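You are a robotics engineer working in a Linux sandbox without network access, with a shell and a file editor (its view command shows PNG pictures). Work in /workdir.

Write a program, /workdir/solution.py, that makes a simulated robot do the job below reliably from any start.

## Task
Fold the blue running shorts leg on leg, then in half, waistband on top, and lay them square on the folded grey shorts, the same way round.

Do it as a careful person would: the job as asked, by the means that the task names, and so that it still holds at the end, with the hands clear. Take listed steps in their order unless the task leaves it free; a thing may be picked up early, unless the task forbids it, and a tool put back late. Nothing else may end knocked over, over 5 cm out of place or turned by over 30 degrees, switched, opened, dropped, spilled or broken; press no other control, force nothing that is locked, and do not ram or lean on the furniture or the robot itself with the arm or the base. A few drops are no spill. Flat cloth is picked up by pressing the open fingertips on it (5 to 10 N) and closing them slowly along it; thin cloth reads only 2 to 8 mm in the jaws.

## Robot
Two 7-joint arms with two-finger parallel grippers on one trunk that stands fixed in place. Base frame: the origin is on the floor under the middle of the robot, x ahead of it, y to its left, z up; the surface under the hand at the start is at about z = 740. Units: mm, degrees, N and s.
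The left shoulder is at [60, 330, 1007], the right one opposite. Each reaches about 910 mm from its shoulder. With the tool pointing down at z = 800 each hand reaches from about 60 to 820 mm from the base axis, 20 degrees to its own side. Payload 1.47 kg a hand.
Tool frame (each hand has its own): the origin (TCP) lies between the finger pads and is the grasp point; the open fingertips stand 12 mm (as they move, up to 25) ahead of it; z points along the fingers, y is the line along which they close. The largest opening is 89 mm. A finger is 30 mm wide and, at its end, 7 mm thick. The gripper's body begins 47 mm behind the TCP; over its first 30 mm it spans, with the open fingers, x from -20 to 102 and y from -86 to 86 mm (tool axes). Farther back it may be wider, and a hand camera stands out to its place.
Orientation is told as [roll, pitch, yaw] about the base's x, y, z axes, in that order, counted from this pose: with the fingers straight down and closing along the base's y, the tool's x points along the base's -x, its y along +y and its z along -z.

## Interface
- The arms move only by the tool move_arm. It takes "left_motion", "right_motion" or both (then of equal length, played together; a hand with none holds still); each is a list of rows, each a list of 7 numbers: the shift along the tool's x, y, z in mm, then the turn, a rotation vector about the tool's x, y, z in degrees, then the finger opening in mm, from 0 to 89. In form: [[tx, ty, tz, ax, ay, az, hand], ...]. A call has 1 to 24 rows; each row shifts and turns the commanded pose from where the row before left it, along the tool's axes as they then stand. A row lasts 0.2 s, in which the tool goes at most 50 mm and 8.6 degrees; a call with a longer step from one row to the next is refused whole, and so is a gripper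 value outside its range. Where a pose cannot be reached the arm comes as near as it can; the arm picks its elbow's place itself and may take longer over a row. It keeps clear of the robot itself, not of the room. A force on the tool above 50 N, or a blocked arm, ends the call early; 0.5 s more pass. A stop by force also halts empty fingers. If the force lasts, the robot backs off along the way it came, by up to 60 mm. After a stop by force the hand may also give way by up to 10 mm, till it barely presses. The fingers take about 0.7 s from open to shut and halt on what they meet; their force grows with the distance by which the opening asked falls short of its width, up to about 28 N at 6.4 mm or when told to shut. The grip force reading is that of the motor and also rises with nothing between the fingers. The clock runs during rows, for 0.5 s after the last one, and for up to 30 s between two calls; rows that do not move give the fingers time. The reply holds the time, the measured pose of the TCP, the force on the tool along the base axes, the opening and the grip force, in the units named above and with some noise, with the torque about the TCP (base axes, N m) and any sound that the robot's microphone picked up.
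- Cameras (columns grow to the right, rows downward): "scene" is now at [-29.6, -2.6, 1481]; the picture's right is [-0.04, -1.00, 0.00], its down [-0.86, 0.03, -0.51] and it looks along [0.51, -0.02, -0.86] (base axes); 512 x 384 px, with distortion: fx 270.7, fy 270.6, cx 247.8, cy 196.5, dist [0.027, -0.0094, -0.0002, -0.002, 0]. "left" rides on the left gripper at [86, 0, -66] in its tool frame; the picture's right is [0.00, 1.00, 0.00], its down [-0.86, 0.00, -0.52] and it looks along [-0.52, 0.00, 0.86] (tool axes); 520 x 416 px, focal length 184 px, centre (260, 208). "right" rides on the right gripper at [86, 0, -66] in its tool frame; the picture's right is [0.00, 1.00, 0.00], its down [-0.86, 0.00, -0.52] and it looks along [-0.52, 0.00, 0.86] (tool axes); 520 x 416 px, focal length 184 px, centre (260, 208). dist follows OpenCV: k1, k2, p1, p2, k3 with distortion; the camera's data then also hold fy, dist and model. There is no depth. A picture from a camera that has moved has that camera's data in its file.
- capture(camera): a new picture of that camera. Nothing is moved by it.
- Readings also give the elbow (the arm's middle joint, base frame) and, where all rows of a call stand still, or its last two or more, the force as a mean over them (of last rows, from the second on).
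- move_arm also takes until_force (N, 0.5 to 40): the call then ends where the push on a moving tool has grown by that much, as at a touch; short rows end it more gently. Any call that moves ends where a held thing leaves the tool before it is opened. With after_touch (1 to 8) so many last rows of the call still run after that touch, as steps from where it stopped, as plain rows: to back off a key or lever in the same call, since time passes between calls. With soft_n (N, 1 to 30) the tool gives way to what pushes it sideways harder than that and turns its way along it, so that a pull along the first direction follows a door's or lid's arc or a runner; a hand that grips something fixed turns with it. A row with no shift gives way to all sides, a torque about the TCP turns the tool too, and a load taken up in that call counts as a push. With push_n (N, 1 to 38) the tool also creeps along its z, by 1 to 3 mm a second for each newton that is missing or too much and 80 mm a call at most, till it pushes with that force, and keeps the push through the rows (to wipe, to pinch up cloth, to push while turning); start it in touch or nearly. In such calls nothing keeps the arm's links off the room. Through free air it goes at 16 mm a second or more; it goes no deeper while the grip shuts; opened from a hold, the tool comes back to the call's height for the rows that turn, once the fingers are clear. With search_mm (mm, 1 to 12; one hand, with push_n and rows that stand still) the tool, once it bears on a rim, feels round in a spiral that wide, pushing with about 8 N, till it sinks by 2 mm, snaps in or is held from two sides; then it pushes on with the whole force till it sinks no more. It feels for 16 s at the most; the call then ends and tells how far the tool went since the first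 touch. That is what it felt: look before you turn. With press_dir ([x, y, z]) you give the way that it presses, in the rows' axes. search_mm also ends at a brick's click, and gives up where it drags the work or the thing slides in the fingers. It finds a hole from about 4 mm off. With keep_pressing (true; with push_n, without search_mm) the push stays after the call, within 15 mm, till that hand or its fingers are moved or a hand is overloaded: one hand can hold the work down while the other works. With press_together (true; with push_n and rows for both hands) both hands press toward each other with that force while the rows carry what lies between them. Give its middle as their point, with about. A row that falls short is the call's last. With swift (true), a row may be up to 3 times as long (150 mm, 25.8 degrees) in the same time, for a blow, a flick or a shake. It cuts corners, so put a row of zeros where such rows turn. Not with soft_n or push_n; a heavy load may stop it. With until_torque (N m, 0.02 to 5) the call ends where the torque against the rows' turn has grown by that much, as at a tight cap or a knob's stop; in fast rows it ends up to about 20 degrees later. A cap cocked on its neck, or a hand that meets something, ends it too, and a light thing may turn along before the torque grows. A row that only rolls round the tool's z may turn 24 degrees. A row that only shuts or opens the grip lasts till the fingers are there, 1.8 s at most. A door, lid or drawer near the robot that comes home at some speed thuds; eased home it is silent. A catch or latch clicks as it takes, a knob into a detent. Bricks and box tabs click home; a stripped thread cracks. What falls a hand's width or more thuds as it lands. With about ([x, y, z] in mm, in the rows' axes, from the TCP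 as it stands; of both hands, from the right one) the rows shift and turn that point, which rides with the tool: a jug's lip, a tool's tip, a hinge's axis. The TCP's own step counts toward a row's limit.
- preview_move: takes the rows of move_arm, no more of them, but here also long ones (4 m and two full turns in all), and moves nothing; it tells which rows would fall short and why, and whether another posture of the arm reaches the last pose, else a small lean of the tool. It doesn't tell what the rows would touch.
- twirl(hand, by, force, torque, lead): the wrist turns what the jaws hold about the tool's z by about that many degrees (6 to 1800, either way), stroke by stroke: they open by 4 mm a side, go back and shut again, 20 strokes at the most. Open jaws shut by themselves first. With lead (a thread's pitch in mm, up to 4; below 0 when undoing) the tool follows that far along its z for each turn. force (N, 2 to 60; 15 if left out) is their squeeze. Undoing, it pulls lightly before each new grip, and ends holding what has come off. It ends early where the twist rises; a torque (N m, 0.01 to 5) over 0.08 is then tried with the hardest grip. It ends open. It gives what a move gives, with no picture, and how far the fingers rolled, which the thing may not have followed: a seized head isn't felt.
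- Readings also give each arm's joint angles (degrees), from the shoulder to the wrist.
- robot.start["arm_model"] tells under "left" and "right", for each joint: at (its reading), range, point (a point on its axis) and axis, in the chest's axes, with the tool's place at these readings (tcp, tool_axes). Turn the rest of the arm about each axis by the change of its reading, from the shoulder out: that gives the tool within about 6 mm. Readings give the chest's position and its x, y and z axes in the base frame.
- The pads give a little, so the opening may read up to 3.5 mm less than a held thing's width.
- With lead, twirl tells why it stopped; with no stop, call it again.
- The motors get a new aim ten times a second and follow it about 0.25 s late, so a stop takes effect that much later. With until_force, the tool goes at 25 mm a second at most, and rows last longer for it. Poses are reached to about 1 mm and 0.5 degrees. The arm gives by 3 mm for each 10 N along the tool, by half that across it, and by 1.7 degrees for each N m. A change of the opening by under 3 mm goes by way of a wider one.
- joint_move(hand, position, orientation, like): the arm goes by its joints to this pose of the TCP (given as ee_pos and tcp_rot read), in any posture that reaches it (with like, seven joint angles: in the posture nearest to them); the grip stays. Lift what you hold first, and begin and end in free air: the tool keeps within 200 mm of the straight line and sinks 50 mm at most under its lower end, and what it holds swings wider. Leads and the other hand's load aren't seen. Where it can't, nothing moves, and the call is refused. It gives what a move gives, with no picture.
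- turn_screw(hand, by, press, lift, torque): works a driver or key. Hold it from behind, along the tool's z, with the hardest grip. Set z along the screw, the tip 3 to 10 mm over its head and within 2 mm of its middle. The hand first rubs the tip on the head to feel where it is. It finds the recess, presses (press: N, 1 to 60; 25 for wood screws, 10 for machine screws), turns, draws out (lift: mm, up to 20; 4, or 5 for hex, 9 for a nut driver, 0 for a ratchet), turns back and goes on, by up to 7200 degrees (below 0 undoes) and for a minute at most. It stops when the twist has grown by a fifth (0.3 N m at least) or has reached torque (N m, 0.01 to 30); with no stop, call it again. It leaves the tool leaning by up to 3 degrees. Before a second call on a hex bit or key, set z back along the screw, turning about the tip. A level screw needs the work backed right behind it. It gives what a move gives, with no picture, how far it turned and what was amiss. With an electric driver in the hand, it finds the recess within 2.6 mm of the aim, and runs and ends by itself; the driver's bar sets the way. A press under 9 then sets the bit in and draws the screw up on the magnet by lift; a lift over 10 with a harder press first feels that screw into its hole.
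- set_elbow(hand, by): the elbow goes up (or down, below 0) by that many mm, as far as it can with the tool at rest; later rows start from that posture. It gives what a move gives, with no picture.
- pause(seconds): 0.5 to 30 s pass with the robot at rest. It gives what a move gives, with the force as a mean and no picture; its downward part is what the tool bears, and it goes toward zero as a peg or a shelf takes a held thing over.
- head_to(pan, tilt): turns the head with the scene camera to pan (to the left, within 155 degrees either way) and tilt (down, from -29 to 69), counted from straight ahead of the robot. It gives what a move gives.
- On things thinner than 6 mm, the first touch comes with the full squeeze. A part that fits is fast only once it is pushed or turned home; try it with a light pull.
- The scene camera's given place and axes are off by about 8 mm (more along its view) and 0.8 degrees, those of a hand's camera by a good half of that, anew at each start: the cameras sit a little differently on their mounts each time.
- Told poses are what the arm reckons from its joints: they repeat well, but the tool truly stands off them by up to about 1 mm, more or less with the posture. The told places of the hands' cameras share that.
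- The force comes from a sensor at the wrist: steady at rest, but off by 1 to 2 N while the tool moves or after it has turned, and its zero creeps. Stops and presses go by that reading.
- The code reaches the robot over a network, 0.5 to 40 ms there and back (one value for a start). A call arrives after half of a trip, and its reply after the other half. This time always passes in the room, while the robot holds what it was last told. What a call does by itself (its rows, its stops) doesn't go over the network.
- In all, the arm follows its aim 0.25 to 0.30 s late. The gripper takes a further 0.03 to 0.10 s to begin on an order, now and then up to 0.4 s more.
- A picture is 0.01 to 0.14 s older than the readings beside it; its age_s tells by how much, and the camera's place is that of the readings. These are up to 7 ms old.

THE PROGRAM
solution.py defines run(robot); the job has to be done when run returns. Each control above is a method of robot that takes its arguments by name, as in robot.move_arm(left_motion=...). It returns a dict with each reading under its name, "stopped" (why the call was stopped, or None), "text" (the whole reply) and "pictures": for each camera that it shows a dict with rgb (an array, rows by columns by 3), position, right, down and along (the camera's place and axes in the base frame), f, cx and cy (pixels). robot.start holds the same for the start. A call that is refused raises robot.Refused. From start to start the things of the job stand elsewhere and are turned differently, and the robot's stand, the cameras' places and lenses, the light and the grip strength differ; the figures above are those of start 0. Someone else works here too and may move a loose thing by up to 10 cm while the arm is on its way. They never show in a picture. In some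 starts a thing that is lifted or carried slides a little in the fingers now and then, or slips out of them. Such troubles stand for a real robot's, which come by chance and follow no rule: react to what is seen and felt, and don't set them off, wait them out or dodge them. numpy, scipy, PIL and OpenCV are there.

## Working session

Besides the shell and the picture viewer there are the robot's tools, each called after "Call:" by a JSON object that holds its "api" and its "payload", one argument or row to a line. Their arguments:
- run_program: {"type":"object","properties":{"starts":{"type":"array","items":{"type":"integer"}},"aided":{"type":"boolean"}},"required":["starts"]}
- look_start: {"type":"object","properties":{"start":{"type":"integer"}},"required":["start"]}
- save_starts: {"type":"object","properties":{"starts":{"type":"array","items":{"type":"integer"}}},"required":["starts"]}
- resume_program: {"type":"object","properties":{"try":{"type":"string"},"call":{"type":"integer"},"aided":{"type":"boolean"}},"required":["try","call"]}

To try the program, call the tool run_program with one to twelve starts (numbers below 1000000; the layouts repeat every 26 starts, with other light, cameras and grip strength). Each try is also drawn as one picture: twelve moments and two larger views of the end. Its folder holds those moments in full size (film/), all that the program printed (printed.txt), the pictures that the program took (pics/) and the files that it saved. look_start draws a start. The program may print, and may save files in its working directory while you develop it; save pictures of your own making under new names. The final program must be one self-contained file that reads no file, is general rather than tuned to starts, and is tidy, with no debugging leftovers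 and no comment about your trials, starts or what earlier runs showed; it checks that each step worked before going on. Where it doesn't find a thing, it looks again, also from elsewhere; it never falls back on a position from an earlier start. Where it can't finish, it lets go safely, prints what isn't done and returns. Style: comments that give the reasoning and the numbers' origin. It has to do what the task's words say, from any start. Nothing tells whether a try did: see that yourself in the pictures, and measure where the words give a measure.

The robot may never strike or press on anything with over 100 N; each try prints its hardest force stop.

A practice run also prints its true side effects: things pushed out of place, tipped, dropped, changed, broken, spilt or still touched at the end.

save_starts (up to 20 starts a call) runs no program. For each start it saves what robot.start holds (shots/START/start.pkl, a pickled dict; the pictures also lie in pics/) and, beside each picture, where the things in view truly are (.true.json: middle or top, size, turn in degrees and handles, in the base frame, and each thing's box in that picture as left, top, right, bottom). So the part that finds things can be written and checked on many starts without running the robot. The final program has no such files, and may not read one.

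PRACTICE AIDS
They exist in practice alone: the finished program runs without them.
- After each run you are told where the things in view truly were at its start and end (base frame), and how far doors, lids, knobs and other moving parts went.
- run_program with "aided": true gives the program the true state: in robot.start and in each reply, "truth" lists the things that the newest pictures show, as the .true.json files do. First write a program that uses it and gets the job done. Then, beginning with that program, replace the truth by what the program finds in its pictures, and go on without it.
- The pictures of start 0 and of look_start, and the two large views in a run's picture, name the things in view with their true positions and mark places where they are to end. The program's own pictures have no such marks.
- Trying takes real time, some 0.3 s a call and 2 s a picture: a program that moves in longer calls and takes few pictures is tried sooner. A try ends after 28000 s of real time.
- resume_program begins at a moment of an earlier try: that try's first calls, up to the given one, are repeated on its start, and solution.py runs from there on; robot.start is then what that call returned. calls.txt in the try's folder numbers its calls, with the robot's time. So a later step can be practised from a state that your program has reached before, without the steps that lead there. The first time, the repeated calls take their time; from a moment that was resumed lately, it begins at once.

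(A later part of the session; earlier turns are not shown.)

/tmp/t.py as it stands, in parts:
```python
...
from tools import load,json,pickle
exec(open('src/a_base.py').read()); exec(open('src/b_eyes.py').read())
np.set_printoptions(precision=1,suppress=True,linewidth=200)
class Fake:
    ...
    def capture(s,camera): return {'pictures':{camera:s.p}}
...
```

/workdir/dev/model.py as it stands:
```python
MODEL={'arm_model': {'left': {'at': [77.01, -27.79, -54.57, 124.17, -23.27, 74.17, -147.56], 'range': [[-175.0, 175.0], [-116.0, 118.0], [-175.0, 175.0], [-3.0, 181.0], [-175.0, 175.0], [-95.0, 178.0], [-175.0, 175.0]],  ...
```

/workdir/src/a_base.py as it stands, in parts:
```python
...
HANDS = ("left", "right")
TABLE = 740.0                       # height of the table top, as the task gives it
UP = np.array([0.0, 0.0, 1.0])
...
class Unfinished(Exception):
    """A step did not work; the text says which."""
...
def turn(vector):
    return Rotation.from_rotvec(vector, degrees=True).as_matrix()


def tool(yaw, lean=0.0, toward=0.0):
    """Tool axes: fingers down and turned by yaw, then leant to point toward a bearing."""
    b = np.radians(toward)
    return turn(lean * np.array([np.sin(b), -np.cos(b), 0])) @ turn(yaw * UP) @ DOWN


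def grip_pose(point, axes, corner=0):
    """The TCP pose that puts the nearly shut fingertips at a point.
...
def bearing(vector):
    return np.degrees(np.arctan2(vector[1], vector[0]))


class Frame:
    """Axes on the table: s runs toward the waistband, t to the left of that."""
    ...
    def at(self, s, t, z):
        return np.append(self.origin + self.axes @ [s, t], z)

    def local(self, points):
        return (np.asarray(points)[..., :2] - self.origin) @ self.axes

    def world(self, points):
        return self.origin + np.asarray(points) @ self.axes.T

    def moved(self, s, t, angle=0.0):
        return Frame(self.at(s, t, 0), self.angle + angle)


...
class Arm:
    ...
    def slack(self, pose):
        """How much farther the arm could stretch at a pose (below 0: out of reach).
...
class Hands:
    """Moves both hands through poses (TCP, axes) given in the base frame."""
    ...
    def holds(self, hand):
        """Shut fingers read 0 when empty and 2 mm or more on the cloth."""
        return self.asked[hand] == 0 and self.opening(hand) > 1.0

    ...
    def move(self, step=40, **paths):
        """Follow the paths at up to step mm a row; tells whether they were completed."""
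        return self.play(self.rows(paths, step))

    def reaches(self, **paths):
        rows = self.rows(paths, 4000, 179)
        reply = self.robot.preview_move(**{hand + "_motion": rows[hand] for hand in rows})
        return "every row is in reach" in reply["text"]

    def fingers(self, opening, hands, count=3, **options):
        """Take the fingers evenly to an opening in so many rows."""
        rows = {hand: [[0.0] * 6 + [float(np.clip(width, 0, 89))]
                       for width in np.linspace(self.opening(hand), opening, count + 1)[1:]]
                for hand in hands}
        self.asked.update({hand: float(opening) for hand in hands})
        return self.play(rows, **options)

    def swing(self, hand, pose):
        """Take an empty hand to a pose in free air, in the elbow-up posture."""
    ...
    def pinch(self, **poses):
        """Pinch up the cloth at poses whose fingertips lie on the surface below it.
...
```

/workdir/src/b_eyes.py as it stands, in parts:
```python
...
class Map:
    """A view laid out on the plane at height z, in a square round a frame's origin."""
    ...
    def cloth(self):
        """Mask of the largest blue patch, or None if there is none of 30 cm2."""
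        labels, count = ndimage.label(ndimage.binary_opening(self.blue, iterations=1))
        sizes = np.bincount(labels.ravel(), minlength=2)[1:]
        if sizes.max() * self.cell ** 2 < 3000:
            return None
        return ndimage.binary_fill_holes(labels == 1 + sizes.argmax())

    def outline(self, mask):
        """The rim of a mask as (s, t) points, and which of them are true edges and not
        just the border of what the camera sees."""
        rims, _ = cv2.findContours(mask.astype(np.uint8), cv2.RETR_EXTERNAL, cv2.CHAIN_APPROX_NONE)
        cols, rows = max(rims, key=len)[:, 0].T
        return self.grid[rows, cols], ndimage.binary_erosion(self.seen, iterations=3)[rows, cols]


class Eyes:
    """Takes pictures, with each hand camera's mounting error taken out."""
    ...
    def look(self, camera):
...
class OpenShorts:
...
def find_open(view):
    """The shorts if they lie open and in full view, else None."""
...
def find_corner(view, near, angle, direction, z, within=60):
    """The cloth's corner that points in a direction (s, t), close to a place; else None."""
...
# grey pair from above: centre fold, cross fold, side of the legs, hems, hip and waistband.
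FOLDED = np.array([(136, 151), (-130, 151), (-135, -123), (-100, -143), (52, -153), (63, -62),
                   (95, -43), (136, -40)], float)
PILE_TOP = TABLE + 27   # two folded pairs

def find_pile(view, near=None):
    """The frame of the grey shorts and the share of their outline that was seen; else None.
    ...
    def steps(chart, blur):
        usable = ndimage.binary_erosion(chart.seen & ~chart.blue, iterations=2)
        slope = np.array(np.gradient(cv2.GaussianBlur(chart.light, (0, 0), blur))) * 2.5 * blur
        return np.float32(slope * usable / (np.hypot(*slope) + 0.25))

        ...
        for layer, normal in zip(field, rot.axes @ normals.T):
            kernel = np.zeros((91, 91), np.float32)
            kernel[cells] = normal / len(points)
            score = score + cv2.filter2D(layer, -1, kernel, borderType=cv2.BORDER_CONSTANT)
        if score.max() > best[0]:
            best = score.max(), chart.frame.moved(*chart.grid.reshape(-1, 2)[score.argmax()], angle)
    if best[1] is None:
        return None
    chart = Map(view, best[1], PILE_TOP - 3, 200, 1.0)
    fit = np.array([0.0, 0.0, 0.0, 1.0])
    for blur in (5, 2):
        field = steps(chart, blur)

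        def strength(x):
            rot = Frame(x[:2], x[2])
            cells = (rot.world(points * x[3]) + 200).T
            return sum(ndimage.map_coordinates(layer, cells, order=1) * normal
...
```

View /workdir/pics/m.png

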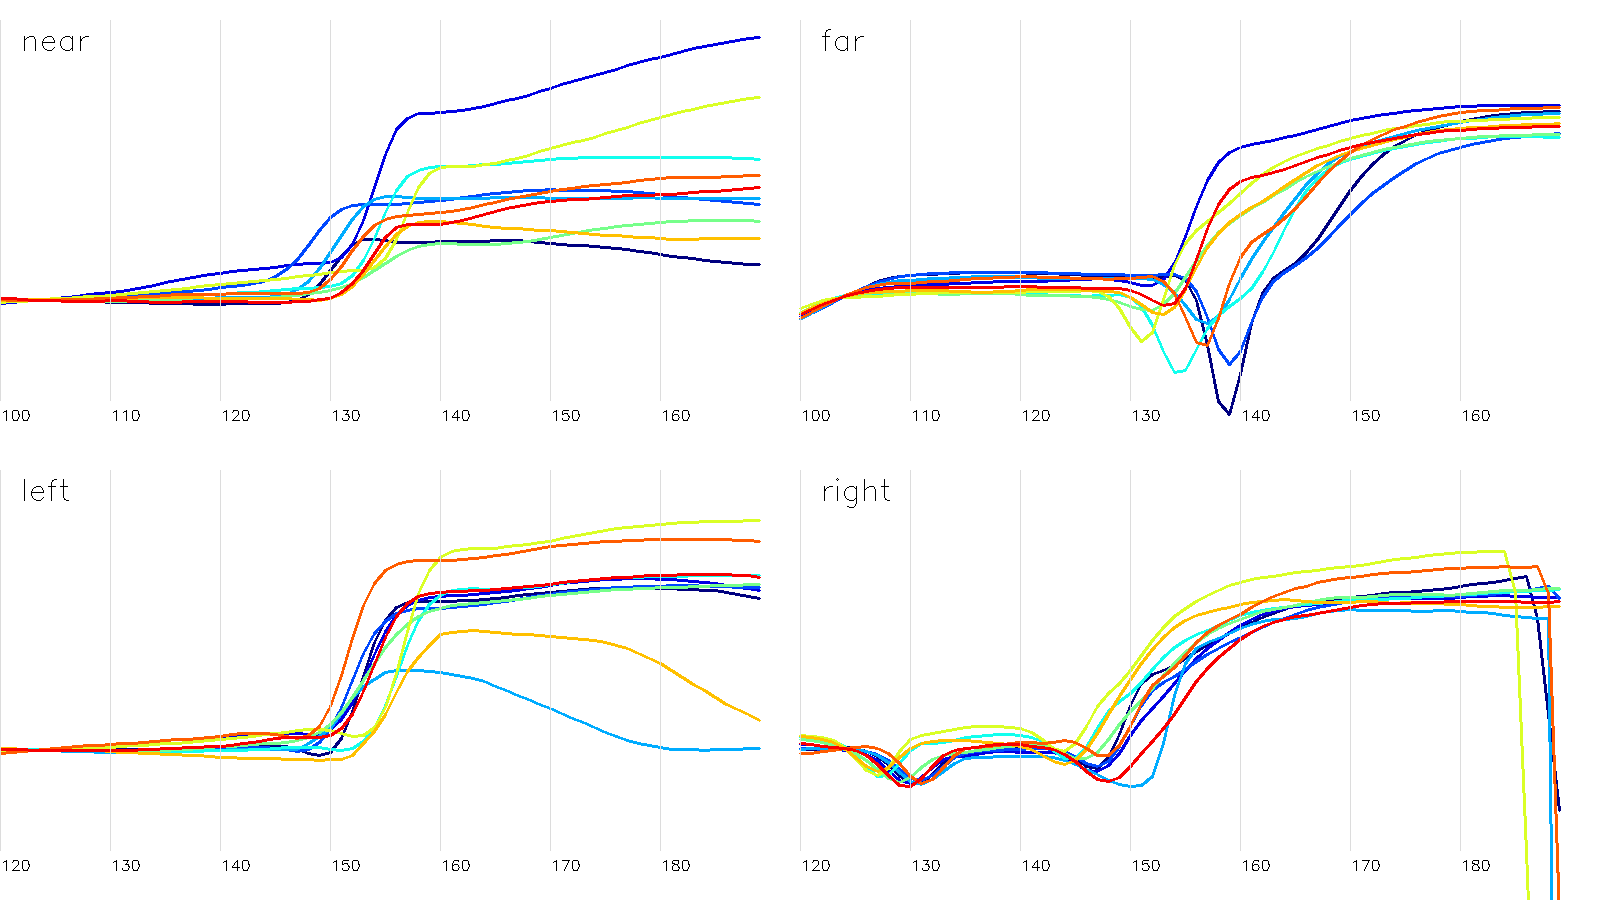

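```bash
cd /workdir && python3 - <<'E'
s=open('src/b_eyes.py').read()
i=s.index("    chart = Map(view, best[1], PILE_TOP - 3, 200, 1.0)")
s=s[:i]+'''    # Cast shadows blur the open edges, so the fine fit rests on the two folded ones.
    chart = Map(view, best[1], PILE_TOP - 3, 200, 1.0)
    folds = (normals[:, 1] > 0.9) | (normals[:, 0] < -0.9)
    fit = np.zeros(3)
    for blur in (6, 2):
        field = steps(chart, blur)

        def strength(x):
            frame = Frame(x[:2], x[2])
            return sum(ndimage.map_coordinates(layer, (frame.world(points) + 200).T, order=1) * normal
                       for layer, normal in zip(field, frame.axes @ normals.T))

        fit = optimize.minimize(
            lambda x: -strength(x)[folds].mean(), fit, method="Nelder-Mead",
            options={"initial_simplex": fit + np.vstack([np.zeros(3), np.diag([3, 3, 1])]), "xatol": 0.02}).x
    return best[1].moved(*fit), (strength(fit)[folds] > 0.25).mean(), best[0]

'''
s=s.replace("[(136, 151), (-130, 151), (-135, -123), (-100, -143), (52, -153), (63, -62),","[(137, 153), (-131, 154), (-136, -123), (-100, -143), (52, -153), (63, -62),").replace("(95, -43), (136, -40)]","(95, -43), (137, -40)]")
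open('src/b_eyes.py','w').write(s)
E
python3 /tmp/t.py | grep pile
```

```text
   pile [-26.5  20.7  -1.9  99.1  54.7   0.7] [ 1.1 -0.2 -0.6 95.4 46.7  0.7] [  0.6  -0.4  -0.5 100.   49.9   0.7]
   pile [-12.4   6.   -1.2  77.8  45.1   0.7] [-3.1  0.9 -0.7 95.4 41.8  0.7] [-3.7  0.3 -0.8 98.1 55.3  0.7]
   pile [ -1.8   3.3  -1.  100.   43.7   0.7] [-0.1 -1.4 -1.1 98.1 45.7  0.7] [  1.3  -1.4  -1.1 100.   49.7   0.7]
   pile [-6.9 11.1 -2.1 96.3 49.2  0.7] [-0.3 -3.9 -1.  53.7 37.7  0.7] [-2.  -0.8 -1.9 68.5 40.5  0.7]
   pile [-15.3  21.7  -1.3  99.1  53.8   0.7] [-6.4  3.8 -0.5 97.2 51.3  0.7] [-3.1  2.8  0.  99.1 52.4  0.7]
   pile [-14.1  21.7  -0.8 100.   49.5   0.7] [-5.2 -0.  -0.8 86.1 46.6  0.7] [-3.8 -0.1 -0.3 89.8 50.3  0.7]
   pile [-19.   36.3  -0.4  98.1  58.9   0.7] [-7.5  5.  -0.9 89.8 40.7  0.7] [-5.9  3.3 -0.3 99.1 55.8  0.7]
   pile [ 8.6 18.6 -0.9 94.4 47.7  0.7] [-4.   2.5 -1.1 57.4 36.9  0.7] [-5.1  2.6 -1.1 81.5 42.9  0.7]
   pile [-15.4  35.9  -0.6  98.1  56.9   0.7] [-2.3 -0.5 -1.1 97.2 41.7  0.7] [-1.  -1.7 -0.7 99.1 54.5  0.7]
   pile [-26.5  27.2  -2.2  98.1  52.9   0.8] [-5.5  0.8 -1.6 98.1 52.   0.7] [-4.1  0.6 -1.6 98.1 52.5  0.7]
```

```bash
cd /workdir && python3 - <<'E'
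s=open('src/b_eyes.py').read()
i=s.index("FOLDED = np.array("); j=s.index("PILE_TOP =")
s=s[:i]+'''FOLDED = np.array([(136, 151), (-131, 155), (-140, -121), (-104, -142), (48, -154), (60, -63),
                   (92, -44), (134, -42)], float)
'''+s[j:]
s+='''
def fit_line(along, across):
    """Slope and offset of a straight edge; bulges on up to a third of it don't count."""
    keep = np.ones(len(along), bool)
    for _ in range(4):
        slope, offset = np.polyfit(along[keep], across[keep], 1)
        miss = np.abs(across - slope * along - offset)
        keep = miss <= np.percentile(miss, 67)
    return slope, offset


class Parcel:
    """Shorts that are folded once or twice. The frame lies in the corner of the
    waistband's edge and the centre fold, so the cloth is at s < 0 and t < 0."""

    def __init__(self, view, guess, z):
        self.found = False
        chart = Map(view, guess, z, 460)
        mask = chart.cloth()
        if mask is None:
            return
        rim, real = chart.outline(mask)
        self.middle = guess.world(rim.mean(0))
        if real.mean() < 0.97:
            return
        rim, frame = guess.world(rim), guess
        for _ in range(2):
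            s, t = frame.local(rim).T
            # The centre fold is straight from the waistband down to the crotch.
            side = (s < s.max() - 25) & (s > s.max() - 235) & (t > (t.max() + np.median(t)) / 2)
            if side.sum() < 40:
                return
            slope, offset = fit_line(s[side], t[side])
            frame = frame.moved(0, offset, np.degrees(np.arctan(slope)))
        s, t = frame.local(rim).T
        top = (t < -20) & (t > -160) & (s > s.max() - 60)
        if top.sum() < 30:
            return
        self.skew = np.degrees(np.arctan(fit_line(t[top], s[top])[0]))
        self.frame = frame.moved(np.median(s[top]), 0)
        self.rim = self.frame.local(rim)
        self.length, self.width = np.ptp(self.rim, axis=0)
        self.area = mask.sum() * chart.cell ** 2
        self.found = True

    def across(self, s):
        """Left and right edge (t) at a place along the shorts."""
        cut = self.rim[np.abs(self.rim[:, 0] - s) < 12, 1]
        return cut.max(), cut.min()

'''
open('src/b_eyes.py','w').write(s)
E
cat > src/c_job.py <<'E'

# ----------------------------------------------------------------------- job

CLOTH = TABLE + 2
HEM_TURN = 30
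HEM_IN, WAIST_IN = (33, -18), (-24, -12)
HEM_OUT, WAIST_OUT = (30, 34), (-24, 24)
WAIST_PART = 268
LAY = [(310, 300, 30), (300, 275, 30), (230, 200, 30), (130, 105, 25), (60, 50, 15), (25, 18, 10)]


class Job:
    def __init__(self, robot):
        self.robot = robot
        self.hands = Hands(robot)
        self.eyes = Eyes(robot, self.hands)

    def stand_back(self):
        self.hands.swing("left", (np.array([480.0, 480, 1000]), tool(180)))
        self.hands.swing("right", (np.array([450.0, -500, 1070]), tool(90)))
        self.hands.fingers(89, HANDS, 2)

    def look_down(self, place):
        self.hands.swing("right", (np.array([place[0], place[1] + 10, 1070]), tool(90)))
        return self.eyes.look("right")

    def carry(self, step, **paths):
        done = self.hands.move(step, **paths)
        if not all(self.hands.holds(hand) for hand in paths):
            raise Unfinished("the cloth slipped out of the fingers")
        if not done:
            raise Unfinished("a move was cut short: " + self.hands.reading["text"][-300:])

    def fold_legs(self, shorts):
        hands, angle = self.hands, shorts.frame.angle
        hands.fingers(46, HANDS, 2)
        hover = Frame(shorts.hem[0], angle).at(10, -90, 860)
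        hands.swing("right", (hover, tool(angle + 180 + HEM_TURN)))
        hem = find_corner(self.eyes.look("right"), shorts.hem[0], angle, (-1, 1), TABLE + 5)
        spot = Frame(hem, angle).at(*HEM_IN, CLOTH)
        for lean in (0, 10, 15, 20, 25, 30):
            pose = grip_pose(spot, tool(angle + 180 + HEM_TURN, lean, angle + HEM_TURN), -1 if lean else 0)
            if hands.arms["right"].slack(pose) > 14:
                break
        if not hands.pinch(right=pose):
            raise Unfinished("no cloth")
        aside = tool(angle + 180 + 20, 35, angle + 85)
        self.carry(30, right=[grip_pose(spot + 26 * UP, aside)])
        hands.swing("left", (Frame(shorts.waist[0], angle).at(-24, -12, 860), tool(angle + 180)))
        waist = find_corner(self.eyes.look("left"), shorts.waist[0], angle, (1, 1), TABLE + 10)
        if not hands.pinch(left=grip_pose(Frame(waist, angle).at(*WAIST_IN, CLOTH), tool(angle + 180))):
            raise Unfinished("no cloth")

        # the centre line
        now = Frame(Frame(hem, angle).at(shorts.length / 2, -shorts.hem_half, 0), angle)
        line = Frame((np.clip(now.origin[0], 490, 510), max(now.origin[1] + 10, 120)), np.clip(angle, -5, 5))
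        drag = max(0, line.local(now.origin)[1] * -1)
        angle = line.angle
        s_hem, s_waist = -shorts.length / 2 + HEM_IN[0], shorts.length / 2 + WAIST_IN[0]
        r_hem, r_waist = shorts.hem_half - 28, shorts.waist_half - 20
        note("line", now.origin, line.origin, shorts.length, r_hem, r_waist)

        def arc(degrees):
            share = (degrees - 20) / 150
            rise, out = 0.85 * np.sin(np.radians(degrees)), 0.97 * np.cos(np.radians(degrees))
            axes = tool(angle + 180 + 20 - (20 + HEM_TURN) * share, 35 * (1 - share), angle + 85)
            return (grip_pose(line.at(s_waist, r_waist * out, CLOTH + 3 + r_waist * rise), tool(angle + 180, 30 * share, angle)),
                    grip_pose(line.at(s_hem, r_hem * out, CLOTH + 3 + r_hem * rise), axes))

        def both(*pairs):
            return {"left": [pair[0] for pair in pairs], "right": [pair[1] for pair in pairs]}

        aside = tool(angle + 180 + 20, 35, angle + 85)
        self.carry(25, **both(*[(grip_pose(line.at(s_waist, r_waist - back - 16, CLOTH + low), tool(angle + 180)),
                                 grip_pose(line.at(s_hem, r_hem - back - 8, CLOTH + 1.7 * low), aside))
                                for back, low in ((drag - 10, 27), (0, 45))]))
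        self.carry(30, **both(*map(arc, (45, 67, 90, 113))))
        hem = find_corner(self.eyes.look("right"), line.at(-shorts.length / 2, -shorts.hem_half, 0), angle, (-1, -1), TABLE + 4)
        waist = find_corner(self.eyes.look("left"), line.at(shorts.length / 2, -shorts.waist_half, 0), angle, (1, -1), TABLE + 6)
        note("corners", hem, waist)
        angle = bearing(waist - hem) - np.degrees(np.arctan2(shorts.hem_half - shorts.waist_half, shorts.length))
        ends = (grip_pose(Frame(waist, angle).at(*WAIST_OUT, CLOTH + 14), arc(170)[0][1]),
                grip_pose(Frame(hem, angle).at(*HEM_OUT, CLOTH + 14), arc(170)[1][1]))
        fix = [(end[0] - plan[0]) * [1, 1, 0] for end, plan in zip(ends, arc(180))]
        note("fix", fix, angle)
        self.carry(25, **both(*[[(place + share * shift, axes) for (place, axes), shift in zip(arc(degrees), fix)]
                                for degrees, share in ((135, 0.6), (155, 1), (168, 1))], ends))
        peek("left", "right")
        hands.fingers(46, HANDS, 2)
        hands.move(30, **{hand: [(hands.pose(hand)[0] + 80 * UP, hands.pose(hand)[1])] for hand in HANDS})
        peek("left", "right")
        return Frame(line.at(0, -shorts.hem_half / 2, 0), angle)

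    def fold_and_lay(self, parcel, pile):
        hands = self.hands
        left, right = parcel.across(-WAIST_PART)
        t_left, t_right = -32, right + 35
        note("across", left, right)

        def grips(frame, s, z, phi, aside=0):
            tip = turn(frame.angle * UP) @ turn([0, -phi, 0])
            return (grip_pose(frame.at(s, t_left + aside, z), tip @ tool(90, 40, -90), -1),
                    grip_pose(frame.at(s, t_right + aside, z), tip @ tool(90)))

        def both(*pairs):
            return {"left": [pair[0] for pair in pairs], "right": [pair[1] for pair in pairs]}

        for hand, pose in reversed(list(zip(HANDS, grips(parcel.frame, -WAIST_PART, CLOTH + 100, 0)))):
            hands.swing(hand, pose)
        hands.fingers(56, HANDS, 2)
        peek("left", "right")
        if not hands.pinch(**dict(zip(HANDS, grips(parcel.frame, -WAIST_PART, CLOTH, 0)))):
            raise Unfinished("no cloth")
        self.carry(20, **both(grips(parcel.frame, -WAIST_PART, CLOTH + 80, 0)))
        peek("left", "right")
        self.carry(30, **both(grips(parcel.frame, -WAIST_PART, CLOTH + 330, 0)))
        peek("scene")
        corner = pile.moved(-139, 155)
        path = []
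        for s, height, phi in LAY:
            options = [(aside + 0.7 * more, aside, more) for aside in range(0, 200, 3) for more in range(0, 31, 5)]
            for _, aside, more in sorted(options):
                pair = grips(corner, s, PILE_TOP + 5 + height, phi + more, aside)
                if hands.arms["left"].slack(pair[0]) > 5:
                    break
            note("lay", s, height, phi + more, aside)
            path.append(pair)
        note("reach", hands.reaches(**both(*path)))
        self.carry(30, **both(path[0]))
        peek("left", "right", "scene")
        self.carry(25, **both(*path[1:4]))
        peek("left", "right")
        self.carry(20, **both(*path[4:]))
        peek("left", "right")
        hands.fingers(50, HANDS, 2)
        hands.move(25, **both([(place + corner.at(-10, 0, 72) - corner.at(0, 0, 0), axes) for place, axes in path[-1]]))
        hands.move(left=[(np.array([450.0, 100, 950]), hands.pose("left")[1])])

    def run(self):
        self.stand_back()
        for hand in HANDS:
            self.eyes.look(hand)
        shorts = find_open(self.eyes.look("scene"))
        place = self.fold_legs(shorts) if shorts else Frame((500, -40), 2)
        self.stand_back()
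        pile = find_pile(self.eyes.look("scene"))[0]
        pile, share, score = find_pile(self.look_down(pile.origin), pile)
        note("pile", pile.origin, pile.angle, share, score)
        parcel = Parcel(self.look_down(place.origin), place, TABLE + 10)
        note("parcel", parcel.frame.origin, parcel.frame.angle, parcel.length, parcel.width, parcel.area, parcel.skew)
        if STOP == 1:
            return
        self.fold_and_lay(parcel, pile)
        self.stand_back()
        parcel = Parcel(self.look_down(pile.origin), pile, PILE_TOP + 15)
        rim = pile.local(parcel.frame.world(parcel.rim))
        note("result", rim.min(0), rim.max(0), parcel.frame.angle - pile.angle, parcel.area, parcel.skew)


def run(robot):
    Job(robot).run()
E
cat > src/z_dev.py <<'E'

# ================= development wrapper
import time as _time
np.set_printoptions(precision=1, suppress=True, linewidth=200)
_log = open('log.txt', 'w')
def note(*a):
    a=[round(float(x),2) if isinstance(x,(float,np.floating)) else x for x in a]
    print('##', *a, file=_log, flush=True); print(*a)
def peek(*cams):
    if PEEK:
        for c in cams: _proxy.capture(camera=c)
class _Proxy:
    def __init__(s, r):
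        s.r = r; s.n = 0; s.Refused = r.Refused; s.start = dict(r.start); s.truth=None
        if 'left_ee_pos' not in s.start: s.start.update(r.pause(seconds=0.5))
        s.start.setdefault('arm_model', MODEL['arm_model'])
        if s.start['arm_model'] is MODEL['arm_model']: s.start.update({k:MODEL[k] for k in ('chest axes','chest position')})
    def __getattr__(s, name):
        def call(**kw):
            s.n += 1; t = _time.time()
            try: L = getattr(s.r, name)(**kw)
            except s.r.Refused as e:
                print(s.n, name, 'REFUSED', e, file=_log, flush=True); raise
            hs = [h for h in HANDS if h + '_motion' in kw or kw.get('hand') == h]
            out = [s.n, name, kw.get('camera', ''), *[f'{k}={v}' for k, v in kw.items() if k in ('until_force', 'push_n')], '%.0fs' % (_time.time() - t)]
            if 'left_ee_pos' in L and name != 'preview_move':
                out += ['t', L['time_s']] + [f"{h[0]} {[round(v) for v in L[h+'_ee_pos']]} {[round(v) for v in L[h+'_tcp_rot']]} F{L[h+'_ft_force']} o{L[h+'_opening']} q{[round(v) for v in L[h+'_joint angles']]}" for h in hs]
            ex = [l for l in L['text'].split('\n') if not l.startswith(('time_s', 'left_', 'right_', 'chest', 'head', 'left joints', 'right joints'))]
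            if name != 'capture': out += [x[:260] for x in ex]
            for T in L.get('truth') or []:
                if 'blue' in T['name']:
                    x = f"T {T['own_corners']} top {T['top_z']} neck {T.get('neck')}".replace('.0', '')
                    if x != s.truth: out.append('\n      ' + x)
                    s.truth = x
            print(*out, file=_log, flush=True)
            return L
        return call
_run = run
def run(robot):
    global _proxy
    _proxy = _Proxy(robot)
    _run(_proxy)
E
cat > build.sh <<'E'
#!/bin/bash
# build.sh 'python statements that override constants'
cd /workdir
( cat src/a_base.py src/b_eyes.py src/c_job.py dev/model.py src/z_dev.py; echo "STOP=0; PEEK=True"; echo "$1" ) > solution.py
python3 -c "import ast;ast.parse(open('solution.py').read())"
E
chmod +x build.sh; head -c 300 dev/model.py; ./build.sh 'STOP=1'
```

```text
MODEL={'arm_model': {'left': {'at': [77.01, -27.79, -54.57, 124.17, -23.27, 74.17, -147.56], 'range': [[-175.0, 175.0], [-116.0, 118.0], [-175.0, 175.0], [-3.0, 181.0], [-175.0, 175.0], [-95.0, 178.0], [-175.0, 175.0]], 'point': [[60.0, 330.0, 0.0], [60.0, 330.0, 0.0], [29.3, 463.1, 259.2], [77.0, 4
```

Call:
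{"api": "run_program", "payload": {
  "starts": [3,8],
  "aided": true
}}

```text
start 3: the program ran to its end; ended at 62 s after 37 calls; force stops 0; side effects: none; picture: runs/011_start3/film.png
truly, at the start (base frame, mm): blue running shorts middle [503.0, 10.0, 743.0], its own corners (two of the hem, then the upper outer ends) [[254.0, 319.0, 746.0], [276.0, -315.0, 746.0], [751.0, -180.0, 747.0], [737.0, 212.0, 751.0]], the middle of its top edge [745.0, 18.0, 742.0], 100% lying open; folded grey shorts middle [484.0, -513.0, 764.0], turned -77.0 degrees; folded black shorts middle [477.0, -509.0, 748.0], turned -80.0 degrees
truly, at the end (base frame, mm): blue running shorts middle [496.0, -25.0, 747.0], its own corners (two of the hem, then the upper outer ends) [[289.0, -121.0, 750.0], [264.0, -193.0, 743.0], [736.0, -66.0, 745.0], [716.0, -24.0, 781.0]], the middle of its top edge [735.0, 104.0, 762.0], 48% lying open
line [498.7  14.1] [498.7 120. ] 471.21 282.13 168.01
corners [ 266.2 -188.2] [733.9 -63.1]
fix [array([-4.6, -2.7,  0. ]), array([-8.5,  4.6,  0. ])] 0.44
pile [ 480.3 -511.1] 11.82 0.98 0.51
parcel [733.9 111.9] 2.19 493.66 285.71 114136.0 2.58

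start 8: the program ran to its end; ended at 56 s after 37 calls; force stops 0; side effects: none; picture: runs/011_start8/film.png
truly, at the start (base frame, mm): blue running shorts middle [503.0, 110.0, 743.0], its own corners (two of the hem, then the upper outer ends) [[254.0, 419.0, 746.0], [276.0, -215.0, 746.0], [751.0, -80.0, 747.0], [737.0, 312.0, 751.0]], the middle of its top edge [745.0, 118.0, 742.0], 100% lying open; folded grey shorts middle [408.0, -393.0, 764.0], turned -90.0 degrees; folded black shorts middle [402.0, -387.0, 748.0], turned -93.0 degrees
truly, at the end (base frame, mm): blue running shorts middle [504.0, -14.0, 746.0], its own corners (two of the hem, then the upper outer ends) [[285.0, -165.0, 775.0], [278.0, -193.0, 742.0], [748.0, -48.0, 744.0], [735.0, -52.0, 768.0]], the middle of its top edge [739.0, 126.0, 761.0], 50% lying open
line [505.9 109.1] [505.9 120. ] 483.17 285.13 170.0
corners [ 283.5 -186.2] [748.1 -45.5]
fix [array([-4.1, 16.4,  0. ]), array([ 7.1, 10.1,  0. ])] 2.55
pile [ 407.7 -393.4] -0.86 0.91 0.46
parcel [735.8 126.2] 3.4 493.62 288.81 117376.0 3.85
```

```bash
cd /workdir; ls runs/011_start3; cat runs/011_start3/log.txt | cut -c1-260
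```

```text
calls.txt
film
film.png
log.txt
pics
printed.txt
solution.py
1 joint_move  2s t 3.4 l [480, 480, 1000] [0, 0, 180] F[-0.2, -6.4, -7.4] o88.7 q[-16, -6, -4, 118, 0, 68, -20] 
      T [[254, 319, 746], [276, -315, 746], [751, -180, 747], [737, 212, 751]] top 758 neck [745, 18, 742]
2 joint_move  2s t 8.4 r [450, -500, 1070] [0, 0, 90] F[0.0, -0.2, -0.3] o88.7 q[-24, -10, 0, 111, 0, 79, 66]
3 move_arm  1s t 9.4 l [480, 480, 1000] [0, 0, 180] F[-0.2, -6.0, -7.5] o88.7 q[-16, -6, -4, 118, 0, 68, -20] r [450, -500, 1070] [0, 0, 90] F[-0.4, 0.1, -0.2] o88.7 q[-24, -10, 0, 111, 0, 79, 66]
4 capture left 1s
5 capture right 1s
6 capture scene 0s
7 move_arm  1s t 11.1 l [480, 480, 1000] [0, 0, 180] F[-0.2, -6.1, -7.5] o45.5 q[-16, -6, -4, 118, 0, 68, -20] r [450, -500, 1070] [0, 0, 90] F[-0.3, 0.1, -0.6] o46.1 q[-24, -10, 0, 111, 0, 79, 66]
8 joint_move  1s t 13.8 r [262, 228, 860] [0, 0, -148] F[-0.5, 0.4, -0.6] o46.1 q[69, 30, 1, 95, -1, 56, 39]
9 capture right 1s
10 move_arm  1s t 15.9 r [289, 300, 795] [0, 0, -148] F[-0.6, 0.3, -0.5] o46.1 q[69, 51, 1, 70, -1, 59, 39]
11 move_arm  until_force=4 5s t 18.1 r [288, 300, 766] [0, 0, -149] F[0.7, 0.3, 1.5] o46.1 q[69, 54, 1, 70, -1, 57, 40] stopped in row 4 (right hand): the force on the tool changed by as much as was asked; the commanded pose now lies on the row's line, as far 
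      T [[255, 320, 741], [276, -316, 745], [751, -181, 746], [737, 213, 750]] top 758 neck [745, 18, 742]
12 move_arm  push_n=7 16s t 21.7 r [290, 302, 767] [0, 0, -149] F[1.5, -1.1, 7.5] o4.0 q[69, 54, 1, 70, -2, 56, 40] 
      T [[274, 307, 743], [280, -311, 745], [740, -168, 745], [727, 223, 750]] top 762 neck [733, 30, 742]
13 move_arm  10s t 24.1 r [285, 284, 783] [-32, 14, -162] F[0.6, -1.1, -0.3] o3.6 q[49, 40, 22, 112, 13, -2, 28] 
      T [[270, 306, 761], [280, -310, 745], [738, -164, 745], [723, 228, 750]] top 774 neck [730, 35, 742]
14 joint_move  6s t 25.8 l [704, 197, 859] [0, 0, -179] F[0.3, -6.1, -7.4] o45.5 q[12, 44, 0, 72, 0, 65, 13] 
      T [[270, 306, 761], [280, -310, 745], [738, -163, 745], [722, 229, 750]] top 774 neck [730, 35, 742]
15 capture left 1s
16 move_arm  4s t 26.9 l [699, 211, 794] [0, 0, -178] F[0.1, -6.0, -7.1] o45.5 q[11, 46, 0, 78, 0, 55, 12]
17 move_arm  until_force=4 7s t 28.9 l [699, 211, 768] [0, 0, -178] F[-0.2, 0.1, 1.2] o46.1 q[10, 49, 0, 79, 0, 52, 12] stopped in row 4 (left hand): the force on the tool changed by as much as was asked; the commanded pose now lies on the row's line, as far a
      T [[270, 306, 761], [280, -310, 745], [738, -163, 745], [723, 228, 750]] top 774 neck [730, 35, 742]
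18 move_arm  push_n=7 25s t 37.1 l [700, 209, 769] [0, 0, -178] F[-1.5, -1.6, 7.0] o8.5 q[10, 49, 0, 79, 0, 52, 12] 
      T [[270, 306, 761], [278, -300, 744], [748, -147, 745], [719, 214, 751]] top 774 neck [735, 51, 742]
## line [498.7  14.1] [498.7 120. ] 471.21 282.13 168.01
19 move_arm  8s t 39.1 l [704, 280, 808] [0, 0, -178] F[-1.5, -0.2, -0.6] o5.2 q[5, 44, -1, 79, 0, 57, 6] r [288, 374, 839] [-32, 14, -162] F[1.6, -0.2, -0.2] o3.6 q[62, 44, 12, 90, 11, 13, 37] 
      T [[273, 395, 817], [265, -196, 744], [736, -64, 745], [723, 283, 790]] top 830 neck [732, 134, 742]
20 move_arm  17s t 43.1 l [703, 63, 900] [0, 19, -178] F[-2.7, 0.6, -0.6] o5.2 q[26, 36, -2, 83, -9, 44, 32] r [298, 1, 989] [-13, -1, 171] F[2.2, 0.5, -0.7] o3.6 q[51, -21, 0, 137, 10, 53, 55] 
      T [[287, 22, 963], [264, -194, 744], [736, -66, 745], [727, 66, 889]] top 981 neck [734, 131, 745]
21 capture right 1s
22 capture left 1s
## corners [ 266.2 -188.2] [733.9 -63.1]
## fix [array([-4.6, -2.7,  0. ]), array([-8.5,  4.6,  0. ])] 0.44
23 move_arm  14s t 46.4 l [698, -39, 780] [0, 30, -180] F[-4.2, 0.5, 3.1] o5.2 q[41, 52, -12, 81, -20, 24, 53] r [295, -154, 783] [0, 0, 151] F[2.8, 1.0, 1.8] o3.6 q[36, -10, 1, 165, 0, 26, 66] 
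      T [[291, -137, 758], [264, -193, 744], [736, -66, 745], [723, -36, 774]] top 786 neck [735, 104, 762]
24 capture left 1s
25 capture right 1s
26 move_arm  14s t 50.0 l [698, -39, 781] [0, 30, -180] F[-1.2, 0.9, 0.0] o46.4 q[41, 52, -12, 81, -20, 25, 53] r [294, -155, 781] [0, 0, 151] F[-0.1, 0.0, 1.0] o45.5 q[36, -10, 1, 165, 0, 25, 66] 
      T [[300, -120, 752], [265, -193, 744], [736, -66, 745], [717, -25, 782]] top 793 neck [734, 104, 762]
27 move_arm  5s t 51.3 l [697, -39, 857] [0, 30, -180] F[-1.1, 0.9, -0.2] o46.4 q[41, 44, -11, 82, -19, 31, 50] r [296, -154, 861] [0, 0, 151] F[0.5, -0.1, -0.1] o45.5 q[36, -26, 1, 160, 1, 45, 66] 
      T [[289, -121, 750], [264, -193, 743], [736, -66, 745], [716, -24, 781]] top 792 neck [735, 104, 762]
28 capture left 1s
29 capture right 1s
30 joint_move  3s t 53.7 l [480, 481, 1000] [0, 0, 180] F[-0.1, -0.1, -0.3] o46.4 q[-21, -6, 1, 118, 0, 68, -20]
31 joint_move  1s t 55.8 r [450, -501, 1070] [0, 0, 90] F[0.2, 0.1, 0.4] o45.5 q[-22, -11, -1, 112, 0, 79, 67]
32 move_arm  1s t 57.1 l [480, 480, 1000] [0, 0, 180] F[-0.2, -0.1, -0.2] o88.7 q[-21, -6, 1, 118, 0, 68, -20] r [450, -500, 1070] [0, 0, 90] F[0.2, 0.5, 0.3] o88.7 q[-22, -11, -1, 112, 0, 79, 67]
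33 capture scene 1s
34 joint_move  1s t 58.8 r [454, -482, 1070] [0, 0, 90] F[0.4, 0.4, 0.3] o88.7 q[-21, -11, 0, 112, 0, 79, 69]
35 capture right 1s
## pile [ 480.3 -511.1] 11.82 0.98 0.51
36 joint_move  1s t 61.7 r [503, -26, 1070] [0, 0, 90] F[0.5, -0.1, 0.0] o88.7 q[34, 12, 1, 85, 0, 83, 125]
37 capture right 1s
## parcel [733.9 111.9] 2.19 493.66 285.71 114136.0 2.58
```

```bash
cd /workdir; python3 - <<'E'
import cv2,glob,numpy as np
ims=[]
for s in (3,8):
    fs=[f for f in sorted(glob.glob(f'runs/011_start{s}/pics/*.png')) if '000_' not in f]
    ims+=[cv2.resize((255*(cv2.imread(f)/255.)**.8).astype('u1'),(468,374),interpolation=cv2.INTER_AREA) for f in [fs[i] for i in (4,5,6,7,8,9,10,13)]]
cv2.imwrite('pics/m.png',np.vstack([np.hstack(ims[i:i+4]) for i in range(0,16,4)]))
E
grep -A1 -E '^(1[0-9]|2[0-7]) ' runs/011_start8/log.txt | cut -c1-200
```

```text
10 move_arm  1s t 15.0 r [294, 401, 796] [0, 20, -148] F[0.5, -0.1, -0.5] o46.1 q[78, 66, -6, 49, -10, 52, 50]
11 move_arm  until_force=4 4s t 17.0 r [294, 402, 770] [0, 20, -149] F[0.0, 0.2, 1.2] o46.1 q[79, 68, -7, 48, -10, 50, 51] stopped in row 4 (right hand): the force on the tool changed by as much as wa
      T [[255, 418, 744], [276, -216, 745], [751, -81, 746], [737, 313, 750]] top 758 neck [745, 118, 742]
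12 move_arm  push_n=7 29s t 25.0 r [298, 404, 770] [0, 20, -148] F[1.2, -2.1, 7.4] o7.0 q[78, 69, -7, 46, -10, 50, 51] 
      T [[268, 409, 741], [279, -212, 745], [741, -71, 745], [731, 319, 750]] top 765 neck [735, 127, 742]
13 move_arm  6s t 26.5 r [287, 383, 781] [-32, 14, -162] F[0.8, 0.1, 0.6] o6.4 q[60, 53, 14, 86, 2, 10, 42] 
      T [[251, 402, 765], [280, -212, 745], [741, -58, 745], [713, 336, 750]] top 778 neck [728, 141, 742]
14 joint_move  6s t 28.4 l [740, 292, 860] [0, 0, -178] F[0.1, 0.7, -0.8] o46.1 q[3, 50, 0, 61, 0, 69, 5] 
      T [[251, 401, 765], [280, -212, 744], [741, -58, 745], [713, 336, 750]] top 779 neck [728, 141, 742]
15 capture left 1s
16 move_arm  4s t 29.7 l [693, 320, 793] [0, 0, -178] F[-0.3, 0.6, -0.4] o46.1 q[1, 43, 0, 85, 0, 53, 3] 
      T [[251, 402, 765], [280, -212, 745], [741, -58, 745], [713, 336, 749]] top 779 neck [728, 141, 742]
17 move_arm  until_force=4 7s t 31.7 l [694, 320, 767] [0, 0, -178] F[-0.2, 0.7, 2.0] o46.1 q[1, 46, 0, 85, 0, 50, 2] stopped in row 4 (left hand): the force on the tool changed by as much as was aske
      T [[251, 402, 765], [280, -212, 744], [741, -58, 745], [713, 335, 750]] top 779 neck [728, 141, 742]
18 move_arm  push_n=7 14s t 35.4 l [694, 318, 768] [0, 0, -179] F[-1.7, -1.3, 7.6] o9.0 q[1, 45, 0, 85, 0, 50, 2] 
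      T [[251, 400, 764], [282, -204, 744], [748, -40, 745], [710, 321, 753]] top 780 neck [730, 158, 742]
--
19 move_arm  6s t 37.0 l [716, 281, 804] [0, -1, -178] F[-5.0, 1.3, -0.1] o8.3 q[4, 48, 0, 74, 0, 59, 6] r [294, 375, 838] [-32, 14, -163] F[4.9, -1.1, 0.0] o3.8 q[59, 45, 15, 89, 3, 13, 42] 
      T [[259, 392, 818], [281, -200, 745], [748, -42, 745], [729, 285, 789]] top 831 neck [735, 143, 742]
20 move_arm  16s t 40.9 l [717, 62, 905] [0, 19, -178] F[-3.0, 0.1, 0.0] o8.3 q[26, 39, -2, 78, -10, 47, 32] r [299, 1, 992] [-14, -2, 171] F[3.0, 0.8, -0.9] o3.5 q[42, -21, 8, 137, 14, 54, 51] 
      T [[271, 26, 970], [279, -194, 744], [748, -48, 745], [733, 65, 893]] top 983 neck [739, 142, 752]
21 capture right 1s 
      T [[271, 26, 970], [279, -194, 744], [748, -48, 745], [734, 65, 893]] top 983 neck [739, 142, 752]
22 capture left 1s 
      T [[271, 26, 970], [279, -194, 744], [748, -48, 745], [734, 65, 893]] top 983 neck [739, 141, 753]
--
23 move_arm  13s t 44.2 l [710, -24, 778] [0, 30, -178] F[-2.2, -0.7, 2.1] o8.3 q[39, 53, -12, 80, -20, 24, 53] r [311, -152, 782] [0, 0, 153] F[1.7, 0.1, 1.3] o3.5 q[30, -8, 6, 162, 2, 26, 62] 
      T [[290, -122, 762], [280, -193, 745], [748, -48, 745], [729, -20, 771]] top 782 neck [739, 126, 761]
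24 capture left 1s
25 capture right 1s 
      T [[290, -122, 762], [280, -193, 745], [748, -48, 745], [729, -21, 771]] top 782 neck [739, 126, 761]
26 move_arm  5s t 45.6 l [711, -24, 777] [0, 30, -178] F[-0.2, 0.0, 0.2] o46.4 q[40, 54, -12, 80, -20, 24, 53] r [310, -152, 782] [0, 0, 152] F[0.0, -0.2, -0.2] o46.4 q[30, -8, 6, 162, 2, 26, 62] 
      T [[290, -113, 766], [279, -191, 743], [748, -48, 745], [722, -27, 784]] top 787 neck [738, 126, 761]
27 move_arm  4s t 46.9 l [712, -24, 857] [0, 30, -178] F[0.0, -0.1, 0.6] o46.4 q[39, 45, -11, 80, -19, 31, 50] r [311, -151, 862] [0, 0, 152] F[0.2, 0.0, -0.1] o46.4 q[30, -23, 6, 158, 3, 45, 61] 
      T [[285, -165, 775], [278, -193, 742], [748, -48, 744], [736, -53, 767]] top 775 neck [739, 126, 761]
```

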